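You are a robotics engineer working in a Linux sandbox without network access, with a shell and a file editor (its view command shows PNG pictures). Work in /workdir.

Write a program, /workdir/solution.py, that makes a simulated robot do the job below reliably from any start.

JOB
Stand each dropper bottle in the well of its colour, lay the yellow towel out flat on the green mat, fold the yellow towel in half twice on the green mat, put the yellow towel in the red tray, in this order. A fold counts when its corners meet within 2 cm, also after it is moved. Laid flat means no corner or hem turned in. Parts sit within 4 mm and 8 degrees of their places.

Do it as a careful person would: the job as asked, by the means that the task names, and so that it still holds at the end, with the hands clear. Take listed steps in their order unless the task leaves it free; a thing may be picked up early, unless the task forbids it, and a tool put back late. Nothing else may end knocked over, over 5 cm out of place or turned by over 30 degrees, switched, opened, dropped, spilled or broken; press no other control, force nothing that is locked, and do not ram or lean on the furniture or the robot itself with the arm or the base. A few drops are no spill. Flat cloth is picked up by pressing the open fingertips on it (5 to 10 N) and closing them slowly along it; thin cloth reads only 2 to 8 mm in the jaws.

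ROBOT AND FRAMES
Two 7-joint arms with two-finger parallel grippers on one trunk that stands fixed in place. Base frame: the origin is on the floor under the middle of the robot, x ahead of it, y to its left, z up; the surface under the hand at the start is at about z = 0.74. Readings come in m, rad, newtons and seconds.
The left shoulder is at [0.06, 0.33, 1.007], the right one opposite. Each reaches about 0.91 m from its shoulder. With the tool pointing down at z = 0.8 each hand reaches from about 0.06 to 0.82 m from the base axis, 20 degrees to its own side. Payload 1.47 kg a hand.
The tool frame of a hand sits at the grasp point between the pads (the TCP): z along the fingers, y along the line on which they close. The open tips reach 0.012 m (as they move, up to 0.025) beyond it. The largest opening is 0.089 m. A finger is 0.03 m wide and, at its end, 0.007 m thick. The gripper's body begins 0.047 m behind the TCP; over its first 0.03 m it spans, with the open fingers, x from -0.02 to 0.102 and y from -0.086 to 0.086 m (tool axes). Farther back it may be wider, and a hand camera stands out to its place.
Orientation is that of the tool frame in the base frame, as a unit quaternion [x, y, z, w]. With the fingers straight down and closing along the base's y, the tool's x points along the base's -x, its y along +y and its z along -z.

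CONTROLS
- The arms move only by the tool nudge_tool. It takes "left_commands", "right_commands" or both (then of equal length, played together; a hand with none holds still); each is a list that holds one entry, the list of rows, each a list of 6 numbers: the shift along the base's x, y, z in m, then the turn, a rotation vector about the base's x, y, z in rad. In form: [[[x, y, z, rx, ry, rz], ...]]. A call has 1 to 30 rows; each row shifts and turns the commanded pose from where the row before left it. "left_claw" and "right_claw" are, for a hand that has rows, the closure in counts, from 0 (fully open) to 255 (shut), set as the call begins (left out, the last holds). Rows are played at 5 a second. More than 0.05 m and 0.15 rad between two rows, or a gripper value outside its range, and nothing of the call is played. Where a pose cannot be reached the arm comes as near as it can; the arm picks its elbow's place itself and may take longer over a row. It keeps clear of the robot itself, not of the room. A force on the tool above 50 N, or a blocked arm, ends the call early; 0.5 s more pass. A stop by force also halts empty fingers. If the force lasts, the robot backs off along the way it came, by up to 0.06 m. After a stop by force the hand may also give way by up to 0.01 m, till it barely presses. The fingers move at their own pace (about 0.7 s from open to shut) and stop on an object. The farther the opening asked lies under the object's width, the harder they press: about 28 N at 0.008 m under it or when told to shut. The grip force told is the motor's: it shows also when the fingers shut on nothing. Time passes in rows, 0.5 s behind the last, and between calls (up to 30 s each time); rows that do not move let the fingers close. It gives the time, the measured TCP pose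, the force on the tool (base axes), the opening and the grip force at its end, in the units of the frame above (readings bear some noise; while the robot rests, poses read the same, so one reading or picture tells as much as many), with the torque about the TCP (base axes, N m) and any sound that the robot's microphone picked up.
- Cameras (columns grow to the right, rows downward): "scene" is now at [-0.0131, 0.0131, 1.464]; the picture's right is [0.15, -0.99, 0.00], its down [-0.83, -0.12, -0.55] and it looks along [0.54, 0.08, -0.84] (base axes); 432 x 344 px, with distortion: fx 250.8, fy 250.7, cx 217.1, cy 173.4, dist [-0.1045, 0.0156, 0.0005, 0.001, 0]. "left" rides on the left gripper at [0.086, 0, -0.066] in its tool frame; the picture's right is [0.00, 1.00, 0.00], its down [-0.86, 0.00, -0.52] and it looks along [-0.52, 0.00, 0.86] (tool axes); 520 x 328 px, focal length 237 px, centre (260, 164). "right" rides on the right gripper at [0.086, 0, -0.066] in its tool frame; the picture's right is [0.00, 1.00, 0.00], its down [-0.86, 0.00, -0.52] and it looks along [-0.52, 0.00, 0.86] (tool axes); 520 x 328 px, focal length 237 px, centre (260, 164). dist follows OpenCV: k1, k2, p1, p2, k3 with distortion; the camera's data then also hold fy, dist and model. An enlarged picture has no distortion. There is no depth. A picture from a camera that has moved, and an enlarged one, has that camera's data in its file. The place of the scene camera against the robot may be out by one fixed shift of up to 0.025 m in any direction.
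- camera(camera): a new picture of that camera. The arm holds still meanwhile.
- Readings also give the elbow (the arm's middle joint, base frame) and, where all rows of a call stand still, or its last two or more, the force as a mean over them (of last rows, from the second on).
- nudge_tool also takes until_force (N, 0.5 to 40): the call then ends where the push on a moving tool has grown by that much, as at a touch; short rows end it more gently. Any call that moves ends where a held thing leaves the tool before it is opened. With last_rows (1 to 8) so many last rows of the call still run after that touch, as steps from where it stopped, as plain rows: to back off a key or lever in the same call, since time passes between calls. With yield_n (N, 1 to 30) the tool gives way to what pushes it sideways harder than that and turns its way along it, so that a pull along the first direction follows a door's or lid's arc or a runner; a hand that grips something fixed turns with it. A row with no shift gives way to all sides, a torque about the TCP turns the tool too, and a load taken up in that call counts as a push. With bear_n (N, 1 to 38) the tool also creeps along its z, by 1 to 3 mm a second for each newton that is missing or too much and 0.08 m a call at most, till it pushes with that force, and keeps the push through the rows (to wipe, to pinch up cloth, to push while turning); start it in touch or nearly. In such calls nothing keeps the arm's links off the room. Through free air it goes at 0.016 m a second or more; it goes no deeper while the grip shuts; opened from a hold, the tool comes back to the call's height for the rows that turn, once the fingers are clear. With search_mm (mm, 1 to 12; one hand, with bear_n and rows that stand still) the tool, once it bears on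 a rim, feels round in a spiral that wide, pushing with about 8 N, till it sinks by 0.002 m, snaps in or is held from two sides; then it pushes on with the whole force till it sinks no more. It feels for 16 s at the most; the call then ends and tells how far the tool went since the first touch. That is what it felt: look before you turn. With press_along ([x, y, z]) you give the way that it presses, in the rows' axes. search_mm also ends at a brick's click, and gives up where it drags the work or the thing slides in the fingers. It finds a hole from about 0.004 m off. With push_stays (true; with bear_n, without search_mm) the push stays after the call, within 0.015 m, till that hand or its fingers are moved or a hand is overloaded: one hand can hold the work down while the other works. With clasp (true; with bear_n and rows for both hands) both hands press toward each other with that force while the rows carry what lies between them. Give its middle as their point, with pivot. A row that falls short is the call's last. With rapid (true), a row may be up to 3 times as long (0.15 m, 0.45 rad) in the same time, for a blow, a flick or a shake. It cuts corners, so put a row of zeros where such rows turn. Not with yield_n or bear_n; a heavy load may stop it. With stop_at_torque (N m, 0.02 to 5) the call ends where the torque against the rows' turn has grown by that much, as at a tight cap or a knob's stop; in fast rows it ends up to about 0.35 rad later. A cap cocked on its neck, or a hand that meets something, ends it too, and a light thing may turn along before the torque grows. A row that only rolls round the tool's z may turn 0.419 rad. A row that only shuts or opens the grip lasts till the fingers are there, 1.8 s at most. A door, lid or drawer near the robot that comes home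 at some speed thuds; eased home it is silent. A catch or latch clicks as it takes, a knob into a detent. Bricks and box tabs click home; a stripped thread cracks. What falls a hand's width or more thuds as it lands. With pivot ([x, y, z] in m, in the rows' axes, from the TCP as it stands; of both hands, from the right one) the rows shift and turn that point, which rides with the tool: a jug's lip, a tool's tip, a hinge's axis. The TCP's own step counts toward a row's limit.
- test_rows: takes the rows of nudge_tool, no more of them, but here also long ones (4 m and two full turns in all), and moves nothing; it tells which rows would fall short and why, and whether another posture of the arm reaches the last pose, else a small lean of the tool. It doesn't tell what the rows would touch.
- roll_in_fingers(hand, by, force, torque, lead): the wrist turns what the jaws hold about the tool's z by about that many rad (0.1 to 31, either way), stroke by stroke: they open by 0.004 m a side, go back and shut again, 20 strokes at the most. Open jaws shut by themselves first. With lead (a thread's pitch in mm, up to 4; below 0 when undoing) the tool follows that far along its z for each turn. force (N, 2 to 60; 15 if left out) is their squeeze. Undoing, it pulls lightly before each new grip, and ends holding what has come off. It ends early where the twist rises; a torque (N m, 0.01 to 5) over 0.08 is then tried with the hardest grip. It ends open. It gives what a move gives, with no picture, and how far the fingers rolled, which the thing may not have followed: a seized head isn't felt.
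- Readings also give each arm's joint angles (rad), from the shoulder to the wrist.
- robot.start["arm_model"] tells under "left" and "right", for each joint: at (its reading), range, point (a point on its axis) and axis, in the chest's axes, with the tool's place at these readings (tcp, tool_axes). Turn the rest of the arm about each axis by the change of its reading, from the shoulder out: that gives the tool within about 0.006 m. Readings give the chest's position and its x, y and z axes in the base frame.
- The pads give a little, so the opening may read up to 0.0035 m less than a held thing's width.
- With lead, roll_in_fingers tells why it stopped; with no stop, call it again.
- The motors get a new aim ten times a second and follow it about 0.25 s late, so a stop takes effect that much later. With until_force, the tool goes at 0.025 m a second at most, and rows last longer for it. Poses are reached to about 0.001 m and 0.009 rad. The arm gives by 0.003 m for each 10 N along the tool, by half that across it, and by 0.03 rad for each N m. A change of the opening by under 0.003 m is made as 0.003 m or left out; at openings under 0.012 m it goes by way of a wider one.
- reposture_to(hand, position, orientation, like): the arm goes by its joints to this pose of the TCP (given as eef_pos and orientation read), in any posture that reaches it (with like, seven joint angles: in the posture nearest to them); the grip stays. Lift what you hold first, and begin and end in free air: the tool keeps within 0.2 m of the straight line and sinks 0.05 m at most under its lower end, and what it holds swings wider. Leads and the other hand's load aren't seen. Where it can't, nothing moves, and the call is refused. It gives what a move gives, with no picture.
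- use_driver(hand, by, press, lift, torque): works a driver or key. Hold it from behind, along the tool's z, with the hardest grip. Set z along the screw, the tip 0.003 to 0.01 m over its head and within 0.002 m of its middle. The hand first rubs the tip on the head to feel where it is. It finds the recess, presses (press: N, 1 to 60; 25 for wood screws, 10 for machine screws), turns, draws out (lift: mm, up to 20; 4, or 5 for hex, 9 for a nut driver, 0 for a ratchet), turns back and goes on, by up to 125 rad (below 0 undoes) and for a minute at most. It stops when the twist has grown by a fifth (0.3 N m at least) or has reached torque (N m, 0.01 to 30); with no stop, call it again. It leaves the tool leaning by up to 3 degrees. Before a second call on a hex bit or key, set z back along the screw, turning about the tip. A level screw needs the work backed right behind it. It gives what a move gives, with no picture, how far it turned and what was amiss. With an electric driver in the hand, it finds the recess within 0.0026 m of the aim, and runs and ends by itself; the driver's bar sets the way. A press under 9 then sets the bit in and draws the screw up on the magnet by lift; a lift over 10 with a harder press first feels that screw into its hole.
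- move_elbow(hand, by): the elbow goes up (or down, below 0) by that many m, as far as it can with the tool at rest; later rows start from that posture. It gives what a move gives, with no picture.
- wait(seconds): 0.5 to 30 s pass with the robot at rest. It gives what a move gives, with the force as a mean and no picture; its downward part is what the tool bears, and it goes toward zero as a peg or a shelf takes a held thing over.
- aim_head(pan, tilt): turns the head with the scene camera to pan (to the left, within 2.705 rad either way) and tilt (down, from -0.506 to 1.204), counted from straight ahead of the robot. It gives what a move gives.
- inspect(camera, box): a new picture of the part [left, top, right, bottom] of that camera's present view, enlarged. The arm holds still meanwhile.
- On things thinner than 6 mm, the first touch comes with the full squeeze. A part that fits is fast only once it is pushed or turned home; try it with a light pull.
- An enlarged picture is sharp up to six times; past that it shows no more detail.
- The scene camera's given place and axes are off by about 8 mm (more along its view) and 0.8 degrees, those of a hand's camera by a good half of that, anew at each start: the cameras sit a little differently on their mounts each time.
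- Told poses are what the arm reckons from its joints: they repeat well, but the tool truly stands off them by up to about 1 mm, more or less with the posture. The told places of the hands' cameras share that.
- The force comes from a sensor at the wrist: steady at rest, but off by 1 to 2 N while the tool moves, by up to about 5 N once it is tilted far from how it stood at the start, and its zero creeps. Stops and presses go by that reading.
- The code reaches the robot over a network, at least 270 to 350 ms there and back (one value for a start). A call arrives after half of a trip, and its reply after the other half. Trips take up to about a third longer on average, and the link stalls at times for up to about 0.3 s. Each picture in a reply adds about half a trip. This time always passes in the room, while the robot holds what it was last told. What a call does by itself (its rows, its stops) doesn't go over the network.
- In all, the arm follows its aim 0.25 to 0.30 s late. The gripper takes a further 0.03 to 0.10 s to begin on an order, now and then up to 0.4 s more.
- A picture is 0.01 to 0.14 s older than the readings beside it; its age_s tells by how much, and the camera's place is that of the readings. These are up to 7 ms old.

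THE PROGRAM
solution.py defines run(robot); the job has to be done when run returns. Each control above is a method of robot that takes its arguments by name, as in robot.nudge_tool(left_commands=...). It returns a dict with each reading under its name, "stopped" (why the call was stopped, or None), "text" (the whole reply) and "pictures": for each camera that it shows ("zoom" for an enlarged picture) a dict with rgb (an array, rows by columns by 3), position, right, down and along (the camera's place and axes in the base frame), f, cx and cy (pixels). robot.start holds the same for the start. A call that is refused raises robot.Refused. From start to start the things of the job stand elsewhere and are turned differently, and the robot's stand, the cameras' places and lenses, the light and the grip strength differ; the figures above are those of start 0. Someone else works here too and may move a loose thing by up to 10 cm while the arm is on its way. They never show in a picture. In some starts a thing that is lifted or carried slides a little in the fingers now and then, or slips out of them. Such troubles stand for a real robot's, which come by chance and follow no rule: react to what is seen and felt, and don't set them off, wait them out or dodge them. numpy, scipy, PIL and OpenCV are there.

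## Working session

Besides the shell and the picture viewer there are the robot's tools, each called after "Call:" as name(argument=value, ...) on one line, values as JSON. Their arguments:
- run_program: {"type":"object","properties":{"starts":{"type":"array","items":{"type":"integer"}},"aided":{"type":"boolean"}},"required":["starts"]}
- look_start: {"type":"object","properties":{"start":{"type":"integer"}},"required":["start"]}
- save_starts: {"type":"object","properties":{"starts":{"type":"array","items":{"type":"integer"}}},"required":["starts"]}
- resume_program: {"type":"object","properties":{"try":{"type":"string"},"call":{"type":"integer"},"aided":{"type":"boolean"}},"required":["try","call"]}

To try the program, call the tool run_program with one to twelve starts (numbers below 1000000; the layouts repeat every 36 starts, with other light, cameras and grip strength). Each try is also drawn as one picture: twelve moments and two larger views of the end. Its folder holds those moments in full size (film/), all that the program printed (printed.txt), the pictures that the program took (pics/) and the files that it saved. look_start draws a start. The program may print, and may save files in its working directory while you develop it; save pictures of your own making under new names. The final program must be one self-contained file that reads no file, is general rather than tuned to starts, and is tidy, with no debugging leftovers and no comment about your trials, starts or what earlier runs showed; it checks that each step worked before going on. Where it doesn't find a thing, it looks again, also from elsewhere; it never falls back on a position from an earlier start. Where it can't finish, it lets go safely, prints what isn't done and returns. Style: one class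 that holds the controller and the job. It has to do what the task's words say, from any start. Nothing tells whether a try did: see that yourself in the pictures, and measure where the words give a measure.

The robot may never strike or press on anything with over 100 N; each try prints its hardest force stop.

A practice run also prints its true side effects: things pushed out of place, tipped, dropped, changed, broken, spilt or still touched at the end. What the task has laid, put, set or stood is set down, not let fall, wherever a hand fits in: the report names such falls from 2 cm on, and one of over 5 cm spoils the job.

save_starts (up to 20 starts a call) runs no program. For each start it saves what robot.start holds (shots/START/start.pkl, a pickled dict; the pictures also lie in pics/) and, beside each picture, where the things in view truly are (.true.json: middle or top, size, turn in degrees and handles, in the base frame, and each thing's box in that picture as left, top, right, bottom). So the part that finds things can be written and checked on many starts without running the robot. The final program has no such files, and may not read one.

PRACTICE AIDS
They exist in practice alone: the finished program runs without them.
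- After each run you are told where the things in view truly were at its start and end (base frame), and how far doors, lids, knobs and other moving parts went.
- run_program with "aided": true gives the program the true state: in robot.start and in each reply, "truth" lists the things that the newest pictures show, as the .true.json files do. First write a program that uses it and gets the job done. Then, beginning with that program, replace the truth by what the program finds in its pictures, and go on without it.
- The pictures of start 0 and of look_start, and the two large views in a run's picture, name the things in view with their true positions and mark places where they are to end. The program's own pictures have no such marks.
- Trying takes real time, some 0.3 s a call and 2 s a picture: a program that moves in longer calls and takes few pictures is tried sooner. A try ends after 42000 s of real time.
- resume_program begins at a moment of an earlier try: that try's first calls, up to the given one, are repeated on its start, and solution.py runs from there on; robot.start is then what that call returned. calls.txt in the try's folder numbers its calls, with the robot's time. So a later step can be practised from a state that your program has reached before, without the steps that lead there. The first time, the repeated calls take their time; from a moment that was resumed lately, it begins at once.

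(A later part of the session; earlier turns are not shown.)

Call:
run_program(starts=[21,5,13,30,0,1,3,4,17,18,22,24], aided=true)

```text
start 21: the program ran to its end; ended at 842 s after 413 calls; force stops 0; side effects: none; picture: runs/028_start21/film.png
truly, at the start (base frame, m): red dropper bottle middle [0.466, 0.308, 0.778], turned 78.0 degrees; orange dropper bottle middle [0.487, 0.389, 0.778], turned 167.0 degrees; yellow dropper bottle middle [0.572, 0.308, 0.778], turned 18.0 degrees; green dropper bottle middle [0.422, 0.257, 0.778], turned 108.0 degrees; teal dropper bottle middle [0.597, 0.254, 0.778], turned -78.0 degrees; blue dropper bottle middle [0.736, 0.44, 0.778], turned 113.0 degrees; purple dropper bottle middle [0.564, 0.367, 0.778], turned 16.0 degrees; pink dropper bottle middle [0.627, 0.358, 0.778], turned -167.0 degrees; brown dropper bottle middle [0.433, 0.377, 0.778], turned 4.0 degrees; black dropper bottle middle [0.47, 0.248, 0.778], turned -177.0 degrees; white dropper bottle middle [0.513, 0.325, 0.778], turned -148.0 degrees; yellow towel middle [0.499, -0.229, 0.759], its own corners [[0.418, -0.311, 0.741], [0.481, -0.296, 0.742], [0.538, -0.167, 0.741], [0.401, -0.235, 0.765]], 22% lying open; green mat top [0.61, 0.025, 0.742], turned -90.0 degrees; red tray top [0.756, -0.298, 0.744], turned -86.0 degrees
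truly, at the end (base frame, m): red dropper bottle middle [0.781, 0.362, 0.818], turned 77.0 degrees; orange dropper bottle middle [0.475, 0.41, 0.753], turned -133.0 degrees; yellow dropper bottle middle [0.778, 0.278, 0.818], turned 17.0 degrees; green dropper bottle middle [0.777, 0.236, 0.818], turned 106.0 degrees; teal dropper bottle middle [0.615, 0.232, 0.753], turned 97.0 degrees; blue dropper bottle middle [0.765, 0.46, 0.752], turned 23.0 degrees; purple dropper bottle middle [0.733, 0.279, 0.802], turned 13.0 degrees; pink dropper bottle middle [0.731, 0.237, 0.802], turned -169.0 degrees; brown dropper bottle middle [0.688, 0.343, 0.786], turned 6.0 degrees; black dropper bottle middle [0.687, 0.302, 0.786], turned -174.0 degrees; white dropper bottle middle [0.648, 0.352, 0.752], turned -25.0 degrees; yellow towel middle [0.499, -0.229, 0.759], its own corners [[0.418, -0.311, 0.741], [0.481, -0.296, 0.742], [0.538, -0.167, 0.741], [0.401, -0.235, 0.765]], 22% lying open; green mat top [0.61, 0.025, 0.742], turned -90.0 degrees; red tray top [0.756, -0.298, 0.744], turned -86.0 degrees; bottle stand middle [0.733, 0.3, 0.767], turned -92.0 degrees

start 5: the program ran to its end; ended at 1611 s after 720 calls; force stops 0; side effects: dropper blue is still touched; picture: runs/028_start5/film.png
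truly, at the start (base frame, m): red dropper bottle middle [0.216, 0.239, 0.778], turned -6.0 degrees; orange dropper bottle middle [0.244, 0.368, 0.778], turned -54.0 degrees; yellow dropper bottle middle [0.309, 0.412, 0.778], turned 176.0 degrees; green dropper bottle middle [0.374, 0.357, 0.778], turned 13.0 degrees; teal dropper bottle middle [0.537, 0.418, 0.778], turned -140.0 degrees; blue dropper bottle middle [0.209, 0.302, 0.778], turned -87.0 degrees; purple dropper bottle middle [0.369, 0.254, 0.778], turned 15.0 degrees; pink dropper bottle middle [0.421, 0.389, 0.778], turned -73.0 degrees; brown dropper bottle middle [0.315, 0.345, 0.778], turned 62.0 degrees; black dropper bottle middle [0.427, 0.32, 0.778], turned -160.0 degrees; white dropper bottle middle [0.285, 0.289, 0.778], turned -49.0 degrees; yellow towel middle [0.317, -0.28, 0.756], its own corners [[0.242, -0.353, 0.741], [0.305, -0.321, 0.741], [0.329, -0.268, 0.79], [0.219, -0.265, 0.747]], 20% lying open; green mat top [0.41, 0.025, 0.742], turned -90.0 degrees; red tray top [0.58, -0.315, 0.744], turned -95.0 degrees; bottle stand middle [0.53, 0.3, 0.767], turned -90.0 degrees
truly, at the end (base frame, m): red dropper bottle middle [0.576, 0.362, 0.818], turned -98.0 degrees; orange dropper bottle middle [0.577, 0.321, 0.818], turned -54.0 degrees; yellow dropper bottle middle [0.576, 0.278, 0.818], turned -155.0 degrees; green dropper bottle middle [0.576, 0.236, 0.818], turned 44.0 degrees; teal dropper bottle middle [0.531, 0.363, 0.802], turned -110.0 degrees; blue dropper bottle middle [0.147, 0.279, 0.752], turned -71.0 degrees; purple dropper bottle middle [0.531, 0.279, 0.802], turned 15.0 degrees; pink dropper bottle middle [0.53, 0.236, 0.802], turned -72.0 degrees; brown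 dropper bottle middle [0.484, 0.342, 0.786], turned 92.0 degrees; black dropper bottle middle [0.484, 0.3, 0.786], turned 94.0 degrees; white dropper bottle middle [0.484, 0.257, 0.786], turned -48.0 degrees; yellow towel middle [0.317, -0.28, 0.756], its own corners [[0.242, -0.353, 0.741], [0.305, -0.321, 0.741], [0.329, -0.268, 0.79], [0.219, -0.265, 0.747]], 20% lying open; green mat top [0.41, 0.025, 0.742], turned -90.0 degrees; red tray top [0.58, -0.315, 0.744], turned -95.0 degrees; bottle stand middle [0.53, 0.3, 0.767], turned -90.0 degrees; red tray middle [0.58, -0.315, 0.754], turned -95.0 degrees

start 13: the program ran to its end; ended at 1327 s after 633 calls; force stops 0; side effects: none; picture: runs/028_start13/film.png
truly, at the start (base frame, m): red dropper bottle middle [0.597, 0.308, 0.778], turned -44.0 degrees; orange dropper bottle middle [0.472, 0.395, 0.778], turned 26.0 degrees; yellow dropper bottle middle [0.623, 0.373, 0.778], turned -38.0 degrees; green dropper bottle middle [0.623, 0.489, 0.778], turned 30.0 degrees; teal dropper bottle middle [0.675, 0.34, 0.778], turned -117.0 degrees; blue dropper bottle middle [0.492, 0.302, 0.778], turned -127.0 degrees; purple dropper bottle middle [0.493, 0.471, 0.778], turned 89.0 degrees; pink dropper bottle middle [0.538, 0.376, 0.778], turned -64.0 degrees; brown dropper bottle middle [0.615, 0.426, 0.778], turned -27.0 degrees; black dropper bottle middle [0.567, 0.49, 0.778], turned 2.0 degrees; white dropper bottle middle [0.664, 0.425, 0.778], turned 143.0 degrees; yellow towel middle [0.568, -0.209, 0.757], its own corners [[0.484, -0.278, 0.741], [0.549, -0.254, 0.741], [0.61, -0.249, 0.744], [0.485, -0.185, 0.757]], 23% lying open; green mat top [0.66, 0.075, 0.742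], turned -90.0 degrees; red tray top [0.877, -0.232, 0.744], turned -72.0 degrees
truly, at the end (base frame, m): red dropper bottle middle [0.826, 0.413, 0.818], turned -44.0 degrees; orange dropper bottle middle [0.826, 0.371, 0.818], turned 31.0 degrees; yellow dropper bottle middle [0.827, 0.329, 0.818], turned 32.0 degrees; green dropper bottle middle [0.826, 0.287, 0.818], turned -29.0 degrees; teal dropper bottle middle [0.781, 0.413, 0.802], turned -117.0 degrees; blue dropper bottle middle [0.78, 0.37, 0.802], turned -126.0 degrees; purple dropper bottle middle [0.781, 0.329, 0.802], turned 58.0 degrees; pink dropper bottle middle [0.78, 0.287, 0.802], turned -16.0 degrees; brown dropper bottle middle [0.734, 0.392, 0.786], turned -27.0 degrees; black dropper bottle middle [0.599, 0.538, 0.751], turned 90.0 degrees; white dropper bottle middle [0.734, 0.308, 0.786], turned 143.0 degrees; yellow towel middle [0.554, 0.088, 0.752], its own corners [[0.472, 0.155, 0.742], [0.643, 0.057, 0.743], [0.496, 0.012, 0.749], [0.53, 0.144, 0.744]], 32% lying open; green mat top [0.66, 0.075, 0.742], turned -90.0 degrees

start 30: the program ran to its end; ended at 1347 s after 615 calls; force stops 0; side effects: dropper white on the floor; picture: runs/028_start30/film.png
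truly, at the start (base frame, m): red dropper bottle middle [0.394, 0.278, 0.778], turned 8.0 degrees; orange dropper bottle middle [0.469, 0.436, 0.778], turned -174.0 degrees; yellow dropper bottle middle [0.532, 0.419, 0.778], turned -110.0 degrees; green dropper bottle middle [0.573, 0.353, 0.778], turned -101.0 degrees; teal dropper bottle middle [0.54, 0.278, 0.778], turned -116.0 degrees; blue dropper bottle middle [0.365, 0.397, 0.778], turned -42.0 degrees; purple dropper bottle middle [0.473, 0.367, 0.778], turned -5.0 degrees; pink dropper bottle middle [0.451, 0.24, 0.778], turned -6.0 degrees; brown dropper bottle middle [0.534, 0.222, 0.778], turned -61.0 degrees; black dropper bottle middle [0.483, 0.294, 0.778], turned 122.0 degrees; white dropper bottle middle [0.389, 0.325, 0.778], turned 8.0 degrees; yellow towel middle [0.438, -0.22, 0.759], its own corners [[0.362, -0.3, 0.741], [0.427, -0.273, 0.741], [0.457, -0.178, 0.741], [0.335, -0.205, 0.772]], 18% lying open; green mat top [0.56, 0.025, 0.742], turned -90.0 degrees; red tray top [0.763, -0.296, 0.744], turned -65.0 degrees; bottle stand middle [0.68, 0.3, 0.767], turned -90.0 degrees
truly, at the end (base frame, m): green dropper bottle middle [0.569, 0.315, 0.753], turned 25.0 degrees; yellow towel middle [0.438, -0.22, 0.759], its own corners [[0.362, -0.3, 0.741], [0.427, -0.273, 0.741], [0.457, -0.178, 0.741], [0.335, -0.205, 0.772]], 18% lying open; green mat top [0.56, 0.025, 0.742], turned -90.0 degrees; red tray top [0.763, -0.296, 0.744], turned -65.0 degrees

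start 0: the program ran to its end; ended at 831 s after 387 calls; force stops 0; side effects: none; picture: runs/028_start0/film.png
truly, at the start (base frame, m): red dropper bottle middle [0.434, 0.471, 0.778], turned 129.0 degrees; orange dropper bottle middle [0.402, 0.359, 0.778], turned 118.0 degrees; yellow dropper bottle middle [0.45, 0.289, 0.778], turned -50.0 degrees; green dropper bottle middle [0.285, 0.342, 0.778], turned -100.0 degrees; teal dropper bottle middle [0.523, 0.469, 0.778], turned 25.0 degrees; blue dropper bottle middle [0.337, 0.426, 0.778], turned 87.0 degrees; purple dropper bottle middle [0.336, 0.343, 0.778], turned 2.0 degrees; pink dropper bottle middle [0.473, 0.356, 0.778], turned 156.0 degrees; brown dropper bottle middle [0.441, 0.404, 0.778], turned -90.0 degrees; black dropper bottle middle [0.363, 0.297, 0.778], turned -128.0 degrees; white dropper bottle middle [0.334, 0.503, 0.778], turned 18.0 degrees; yellow towel middle [0.359, -0.244, 0.759], its own corners [[0.313, -0.342, 0.742], [0.366, -0.305, 0.741], [0.362, -0.2, 0.741], [0.278, -0.277, 0.748]], 18% lying open; green mat top [0.46, 0.075, 0.742], turned -90.0 degrees; red tray top [0.7, -0.244, 0.744], turned -57.0 degrees; bottle stand middle [0.58, 0.35, 0.767], turned -90.0 degrees; red tray middle [0.7, -0.244, 0.754], turned -57.0 degrees
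truly, at the end (base frame, m): yellow dropper bottle middle [0.45, 0.289, 0.778], turned -50.0 degrees; green dropper bottle middle [0.285, 0.342, 0.778], turned -100.0 degrees; purple dropper bottle middle [0.336, 0.343, 0.778], turned 2.0 degrees; pink dropper bottle middle [0.473, 0.356, 0.778], turned 156.0 degrees; black dropper bottle middle [0.363, 0.297, 0.778], turned -128.0 degrees; yellow towel middle [0.698, -0.248, 0.748], its own corners [[0.717, -0.152, 0.747], [0.709, -0.167, 0.764], [0.712, -0.15, 0.749], [0.71, -0.15, 0.748]], 26% lying open; green mat top [0.46, 0.075, 0.742], turned -90.0 degrees; red tray top [0.701, -0.245, 0.744], turned -56.0 degrees; red tray middle [0.701, -0.245, 0.754], turned -56.0 degrees; bottle stand middle [0.58, 0.35, 0.767], turned -90.0 degrees

start 1: the program ran to its end; ended at 1369 s after 522 calls; force stops 0; side effects: none; picture: runs/028_start1/film.png
truly, at the start (base frame, m): red dropper bottle middle [0.519, 0.328, 0.778], turned -107.0 degrees; orange dropper bottle middle [0.546, 0.418, 0.778], turned -169.0 degrees; yellow dropper bottle middle [0.623, 0.335, 0.778], turned -80.0 degrees; green dropper bottle middle [0.442, 0.255, 0.778], turned 98.0 degrees; teal dropper bottle middle [0.433, 0.43, 0.778], turned 172.0 degrees; blue dropper bottle middle [0.733, 0.437, 0.778], turned -58.0 degrees; purple dropper bottle middle [0.613, 0.261, 0.778], turned -118.0 degrees; pink dropper bottle middle [0.402, 0.333, 0.778], turned -119.0 degrees; brown dropper bottle middle [0.547, 0.265, 0.778], turned -115.0 degrees; black dropper bottle middle [0.455, 0.337, 0.778], turned -101.0 degrees; white dropper bottle middle [0.496, 0.246, 0.778], turned 82.0 degrees; yellow towel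 middle [0.51, -0.241, 0.759], its own corners [[0.429, -0.307, 0.741], [0.498, -0.282, 0.741], [0.526, -0.274, 0.786], [0.436, -0.213, 0.749]], 21% lying open; green mat top [0.61, 0.025, 0.742], turned -90.0 degrees; red tray top [0.794, -0.308, 0.744], turned -61.0 degrees
truly, at the end (base frame, m): red dropper bottle middle [0.519, 0.328, 0.778], turned -107.0 degrees; orange dropper bottle middle [0.546, 0.418, 0.778], turned -169.0 degrees; yellow dropper bottle middle [0.623, 0.335, 0.778], turned -80.0 degrees; green dropper bottle middle [0.442, 0.255, 0.778], turned 98.0 degrees; teal dropper bottle middle [0.433, 0.43, 0.778], turned 172.0 degrees; blue dropper bottle middle [0.733, 0.437, 0.778], turned -58.0 degrees; purple dropper bottle middle [0.613, 0.261, 0.778], turned -118.0 degrees; pink dropper bottle middle [0.402, 0.333, 0.778], turned -119.0 degrees; brown dropper bottle middle [0.547, 0.265, 0.778], turned -115.0 degrees; black dropper bottle middle [0.455, 0.337, 0.778], turned -101.0 degrees; white dropper bottle middle [0.496, 0.246, 0.778], turned 82.0 degrees; yellow towel middle [0.795, -0.3, 0.748], its own corners [[0.824, -0.202, 0.749], [0.822, -0.205, 0.751], [0.825, -0.208, 0.745], [0.819, -0.204, 0.747]], 26% lying open; green mat top [0.61, 0.025, 0.742], turned -90.0 degrees; red tray top [0.794, -0.308, 0.744], turned -61.0 degrees; red tray middle [0.794, -0.308, 0.754], turned -61.0 degrees

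start 3: the program ran to its end; ended at 866 s after 395 calls; force stops 0; side effects: none; picture: runs/028_start3/film.png
truly, at the start (base frame, m): red dropper bottle middle [0.637, 0.43, 0.778], turned 75.0 degrees; orange dropper bottle middle [0.332, 0.297, 0.778], turned -13.0 degrees; yellow dropper bottle middle [0.333, 0.414, 0.778], turned -136.0 degrees; green dropper bottle middle [0.337, 0.246, 0.778], turned 53.0 degrees; teal dropper bottle middle [0.525, 0.245, 0.778], turned 69.0 degrees; blue dropper bottle middle [0.337, 0.358, 0.778], turned 118.0 degrees; purple dropper bottle middle [0.514, 0.328, 0.778], turned -27.0 degrees; pink dropper bottle middle [0.391, 0.246, 0.778], turned 159.0 degrees; brown dropper bottle middle [0.464, 0.357, 0.778], turned 56.0 degrees; black dropper bottle middle [0.465, 0.283, 0.778], turned -74.0 degrees; white dropper bottle middle [0.466, 0.417, 0.778], turned -85.0 degrees; yellow towel middle [0.404, -0.219, 0.758], its own corners [[0.319, -0.287, 0.741], [0.387, -0.262, 0.741], [0.425, -0.241, 0.792], [0.327, -0.19, 0.755]], 19% lying open; green mat top [0.51, 0.025, 0.742], turned -90.0 degrees; red tray top [0.65, -0.285, 0.744], turned -90.0 degrees; bottle stand middle [0.63, 0.3, 0.767], turned -90.0 degrees
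truly, at the end (base frame, m): red dropper bottle middle [0.637, 0.43, 0.778], turned 75.0 degrees; orange dropper bottle middle [0.332, 0.297, 0.778], turned -13.0 degrees; yellow dropper bottle middle [0.333, 0.414, 0.778], turned -136.0 degrees; green dropper bottle middle [0.337, 0.246, 0.778], turned 53.0 degrees; teal dropper bottle middle [0.525, 0.245, 0.778], turned 69.0 degrees; blue dropper bottle middle [0.337, 0.358, 0.778], turned 118.0 degrees; purple dropper bottle middle [0.514, 0.328, 0.778], turned -27.0 degrees; pink dropper bottle middle [0.391, 0.246, 0.778], turned 159.0 degrees; brown dropper bottle middle [0.464, 0.357, 0.778], turned 56.0 degrees; black dropper bottle middle [0.465, 0.283, 0.778], turned -74.0 degrees; white dropper bottle middle [0.466, 0.417, 0.778], turned -85.0 degrees; yellow towel middle [0.549, 0.008, 0.746], its own corners [[0.412, 0.157, 0.743], [0.677, 0.137, 0.746], [0.698, -0.133, 0.752], [0.412, -0.128, 0.753]], 92% lying open; green mat top [0.51, 0.025, 0.742], turned -90.0 degrees; red tray top [0.65, -0.285, 0.744], turned -90.0 degrees; bottle stand middle [0.63, 0.3, 0.767], turned -90.0 degrees

start 4: the program ran to its end; ended at 1045 s after 505 calls; force stops 0; side effects: none; picture: runs/028_start4/film.png
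truly, at the start (base frame, m): red dropper bottle middle [0.649, 0.422, 0.778], turned 78.0 degrees; orange dropper bottle middle [0.68, 0.325, 0.778], turned 135.0 degrees; yellow dropper bottle middle [0.558, 0.332, 0.778], turned -135.0 degrees; green dropper bottle middle [0.763, 0.532, 0.778], turned -2.0 degrees; teal dropper bottle middle [0.56, 0.489, 0.778], turned 125.0 degrees; blue dropper bottle middle [0.588, 0.433, 0.778], turned -115.0 degrees; purple dropper bottle middle [0.478, 0.491, 0.778], turned 53.0 degrees; pink dropper bottle middle [0.468, 0.336, 0.778], turned 138.0 degrees; brown dropper bottle middle [0.638, 0.495, 0.778], turned 138.0 degrees; black dropper bottle middle [0.49, 0.388, 0.778], turned 178.0 degrees; white dropper bottle middle [0.584, 0.557, 0.778], turned 120.0 degrees; yellow towel middle [0.57, -0.155, 0.758], its own corners [[0.481, -0.218, 0.741], [0.548, -0.2, 0.741], [0.58, -0.161, 0.785], [0.488, -0.13, 0.77]], 21% lying open; green mat top [0.66, 0.125, 0.742], turned -90.0 degrees; red tray top [0.841, -0.21, 0.744], turned -76.0 degrees
truly, at the end (base frame, m): orange dropper bottle middle [0.68, 0.325, 0.778], turned 135.0 degrees; yellow dropper bottle middle [0.556, 0.336, 0.778], turned -141.0 degrees; teal dropper bottle middle [0.56, 0.489, 0.778], turned 125.0 degrees; purple dropper bottle middle [0.478, 0.491, 0.778], turned 53.0 degrees; pink dropper bottle middle [0.468, 0.336, 0.778], turned 138.0 degrees; black dropper bottle middle [0.49, 0.388, 0.778], turned 178.0 degrees; white dropper bottle middle [0.584, 0.557, 0.778], turned 120.0 degrees; yellow towel middle [0.836, -0.207, 0.749], its own corners [[0.869, -0.112, 0.756], [0.89, -0.132, 0.75], [0.878, -0.12, 0.747], [0.872, -0.114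, 0.745]], 27% lying open; green mat top [0.66, 0.125, 0.742], turned -90.0 degrees; red tray top [0.841, -0.21, 0.744], turned -76.0 degrees; red tray middle [0.841, -0.21, 0.754], turned -76.0 degrees

start 17: the program ran to its end; ended at 972 s after 445 calls; force stops 0; side effects: none; picture: runs/028_start17/film.png
truly, at the start (base frame, m): red dropper bottle middle [0.672, 0.436, 0.778], turned 166.0 degrees; orange dropper bottle middle [0.554, 0.282, 0.778], turned 145.0 degrees; yellow dropper bottle middle [0.618, 0.386, 0.778], turned 174.0 degrees; green dropper bottle middle [0.496, 0.299, 0.778], turned -175.0 degrees; teal dropper bottle middle [0.665, 0.227, 0.778], turned 25.0 degrees; blue dropper bottle middle [0.608, 0.269, 0.778], turned 134.0 degrees; purple dropper bottle middle [0.667, 0.294, 0.778], turned -83.0 degrees; pink dropper bottle middle [0.473, 0.398, 0.778], turned 92.0 degrees; brown dropper bottle middle [0.552, 0.366, 0.778], turned 114.0 degrees; black dropper bottle middle [0.536, 0.431, 0.778], turned 148.0 degrees; white dropper bottle middle [0.621, 0.335, 0.778], turned 105.0 degrees; yellow towel middle [0.551, -0.275, 0.755], its own corners [[0.453, -0.335, 0.741], [0.526, -0.321, 0.741], [0.565, -0.272, 0.766], [0.476, -0.249, 0.764]], 22% lying open; green mat top [0.66, 0.025, 0.742], turned -90.0 degrees; red tray top [0.844, -0.307, 0.744], turned -90.0 degrees
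truly, at the end (base frame, m): red dropper bottle middle [0.672, 0.436, 0.778], turned 166.0 degrees; orange dropper bottle middle [0.554, 0.282, 0.778], turned 145.0 degrees; yellow dropper bottle middle [0.618, 0.386, 0.778], turned 174.0 degrees; green dropper bottle middle [0.496, 0.299, 0.778], turned -175.0 degrees; teal dropper bottle middle [0.665, 0.227, 0.778], turned 25.0 degrees; blue dropper bottle middle [0.608, 0.269, 0.778], turned 134.0 degrees; purple dropper bottle middle [0.667, 0.294, 0.778], turned -83.0 degrees; pink dropper bottle middle [0.473, 0.398, 0.778], turned 92.0 degrees; brown dropper bottle middle [0.552, 0.366, 0.778], turned 114.0 degrees; black dropper bottle middle [0.536, 0.431, 0.778], turned 148.0 degrees; white dropper bottle middle [0.621, 0.335, 0.778], turned 105.0 degrees; yellow towel middle [0.85, -0.304, 0.749], its own corners [[0.919, -0.234, 0.749], [0.92, -0.238, 0.747], [0.927, -0.244, 0.751], [0.923, -0.235, 0.751]], 26% lying open; green mat top [0.66, 0.025, 0.742], turned -90.0 degrees; red tray top [0.844, -0.308, 0.744], turned -90.0 degrees; red tray middle [0.844, -0.308, 0.754], turned -90.0 degrees

start 18: the program ran to its end; ended at 1256 s after 515 calls; force stops 0; side effects: none; picture: runs/028_start18/film.png
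truly, at the start (base frame, m): red dropper bottle middle [0.531, 0.238, 0.778], turned 178.0 degrees; orange dropper bottle middle [0.829, 0.432, 0.778], turned -26.0 degrees; yellow dropper bottle middle [0.616, 0.286, 0.778], turned 35.0 degrees; green dropper bottle middle [0.548, 0.354, 0.778], turned 46.0 degrees; teal dropper bottle middle [0.731, 0.243, 0.778], turned 147.0 degrees; blue dropper bottle middle [0.602, 0.37, 0.778], turned -133.0 degrees; purple dropper bottle middle [0.672, 0.252, 0.778], turned 179.0 degrees; pink dropper bottle middle [0.704, 0.383, 0.778], turned -146.0 degrees; brown dropper bottle middle [0.568, 0.434, 0.778], turned 23.0 degrees; black dropper bottle middle [0.675, 0.304, 0.778], turned -168.0 degrees; white dropper bottle middle [0.758, 0.415, 0.778], turned 171.0 degrees; yellow towel middle [0.61, -0.271, 0.758], its own corners [[0.53, -0.353, 0.741], [0.611, -0.285, 0.741], [0.617, -0.291, 0.797], [0.512, -0.256, 0.741]], 21% lying open; green mat top [0.71, 0.025, 0.742], turned -90.0 degrees; red tray top [0.896, -0.296, 0.744], turned -82.0 degrees; bottle stand middle [0.83, 0.3, 0.767], turned -90.0 degrees
truly, at the end (base frame, m): red dropper bottle middle [0.531, 0.238, 0.778], turned 178.0 degrees; orange dropper bottle middle [0.829, 0.432, 0.778], turned -26.0 degrees; yellow dropper bottle middle [0.616, 0.286, 0.778], turned 35.0 degrees; green dropper bottle middle [0.548, 0.354, 0.778], turned 46.0 degrees; teal dropper bottle middle [0.731, 0.243, 0.778], turned 147.0 degrees; blue dropper bottle middle [0.602, 0.37, 0.778], turned -133.0 degrees; purple dropper bottle middle [0.672, 0.252, 0.778], turned 179.0 degrees; pink dropper bottle middle [0.704, 0.383, 0.778], turned -146.0 degrees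; black dropper bottle middle [0.675, 0.304, 0.778], turned -168.0 degrees; white dropper bottle middle [0.758, 0.415, 0.778], turned 171.0 degrees; yellow towel middle [0.899, -0.292, 0.748], its own corners [[0.958, -0.212, 0.746], [0.961, -0.211, 0.75], [0.974, -0.228, 0.75], [0.958, -0.216, 0.745]], 27% lying open; green mat top [0.71, 0.025, 0.742], turned -90.0 degrees; red tray top [0.896, -0.297, 0.744], turned -82.0 degrees; red tray middle [0.896, -0.297, 0.754], turned -82.0 degrees

start 22: the program ran to its end; ended at 898 s after 401 calls; force stops 0; side effects: none; picture: runs/028_start22/film.png
truly, at the start (base frame, m): red dropper bottle middle [0.462, 0.299, 0.778], turned -60.0 degrees; orange dropper bottle middle [0.48, 0.392, 0.778], turned -153.0 degrees; yellow dropper bottle middle [0.531, 0.444, 0.778], turned 1.0 degrees; green dropper bottle middle [0.614, 0.386, 0.778], turned 17.0 degrees; teal dropper bottle middle [0.429, 0.375, 0.778], turned -116.0 degrees; blue dropper bottle middle [0.473, 0.492, 0.778], turned -152.0 degrees; purple dropper bottle middle [0.581, 0.454, 0.778], turned -67.0 degrees; pink dropper bottle middle [0.409, 0.303, 0.778], turned -36.0 degrees; brown dropper bottle middle [0.549, 0.382, 0.778], turned -4.0 degrees; black dropper bottle middle [0.559, 0.288, 0.778], turned -23.0 degrees; white dropper bottle middle [0.435, 0.439, 0.778], turned -74.0 degrees; yellow towel middle [0.513, -0.241, 0.757], its own corners [[0.415, -0.29, 0.741], [0.488, -0.283, 0.741], [0.521, -0.235, 0.778], [0.426, -0.201, 0.741]], 22% lying open; green mat top [0.61, 0.075, 0.742], turned -90.0 degrees; red tray top [0.787, -0.269, 0.744], turned -116.0 degrees; bottle stand middle [0.73, 0.35, 0.767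], turned -90.0 degrees; red tray middle [0.787, -0.269, 0.754], turned -116.0 degrees
truly, at the end (base frame, m): red dropper bottle middle [0.462, 0.299, 0.778], turned -60.0 degrees; orange dropper bottle middle [0.48, 0.392, 0.778], turned -153.0 degrees; yellow dropper bottle middle [0.531, 0.444, 0.778], turned 1.0 degrees; green dropper bottle middle [0.614, 0.386, 0.778], turned 17.0 degrees; teal dropper bottle middle [0.429, 0.375, 0.778], turned -116.0 degrees; blue dropper bottle middle [0.473, 0.492, 0.778], turned -152.0 degrees; purple dropper bottle middle [0.581, 0.454, 0.778], turned -67.0 degrees; pink dropper bottle middle [0.409, 0.303, 0.778], turned -36.0 degrees; brown dropper bottle middle [0.549, 0.382, 0.778], turned -4.0 degrees; black dropper bottle middle [0.559, 0.288, 0.778], turned -23.0 degrees; white dropper bottle middle [0.435, 0.439, 0.778], turned -74.0 degrees; yellow towel middle [0.627, 0.132, 0.76], its own corners [[0.584, 0.079, 0.743], [0.6, 0.167, 0.743], [0.599, 0.208, 0.743], [0.636, 0.103, 0.743]], 20% lying open; green mat top [0.61, 0.075, 0.742], turned -90.0 degrees; red tray top [0.787, -0.269, 0.744], turned -116.0 degrees

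start 24: the program ran to its end; ended at 992 s after 477 calls; force stops 0; side effects: none; picture: runs/028_start24/film.png
truly, at the start (base frame, m): red dropper bottle middle [0.449, 0.436, 0.778], turned 125.0 degrees; orange dropper bottle middle [0.36, 0.538, 0.778], turned 147.0 degrees; yellow dropper bottle middle [0.531, 0.358, 0.778], turned -101.0 degrees; green dropper bottle middle [0.332, 0.328, 0.778], turned 136.0 degrees; teal dropper bottle middle [0.437, 0.32, 0.778], turned -118.0 degrees; blue dropper bottle middle [0.456, 0.533, 0.778], turned -124.0 degrees; purple dropper bottle middle [0.326, 0.381, 0.778], turned 135.0 degrees; pink dropper bottle middle [0.376, 0.473, 0.778], turned 169.0 degrees; brown dropper bottle middle [0.423, 0.484, 0.778], turned -7.0 degrees; black dropper bottle middle [0.586, 0.536, 0.778], turned 54.0 degrees; white dropper bottle middle [0.483, 0.376, 0.778], turned 79.0 degrees; yellow towel middle [0.385, -0.158, 0.757], its own corners [[0.324, -0.256, 0.741], [0.387, -0.231, 0.741], [0.402, -0.121, 0.741], [0.292, -0.133, 0.741]], 23% lying open; green mat top [0.51, 0.125, 0.742], turned -90.0 degrees; red tray top [0.772, -0.169, 0.744], turned -57.0 degrees; bottle stand middle [0.63, 0.4, 0.767], turned -90.0 degrees
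truly, at the end (base frame, m): yellow dropper bottle middle [0.531, 0.358, 0.778], turned -101.0 degrees; green dropper bottle middle [0.332, 0.328, 0.778], turned 136.0 degrees; teal dropper bottle middle [0.437, 0.32, 0.778], turned -118.0 degrees; purple dropper bottle middle [0.326, 0.381, 0.778], turned 135.0 degrees; white dropper bottle middle [0.483, 0.376, 0.778], turned 79.0 degrees; yellow towel middle [0.777, -0.171, 0.749], its own corners [[0.797, -0.073, 0.745], [0.801, -0.091, 0.755], [0.793, -0.073, 0.745], [0.79, -0.073, 0.746]], 26% lying open; green mat top [0.51, 0.125, 0.742], turned -90.0 degrees; red tray top [0.772, -0.169, 0.744], turned -57.0 degrees; red tray middle [0.772, -0.169, 0.754], turned -57.0 degrees
```

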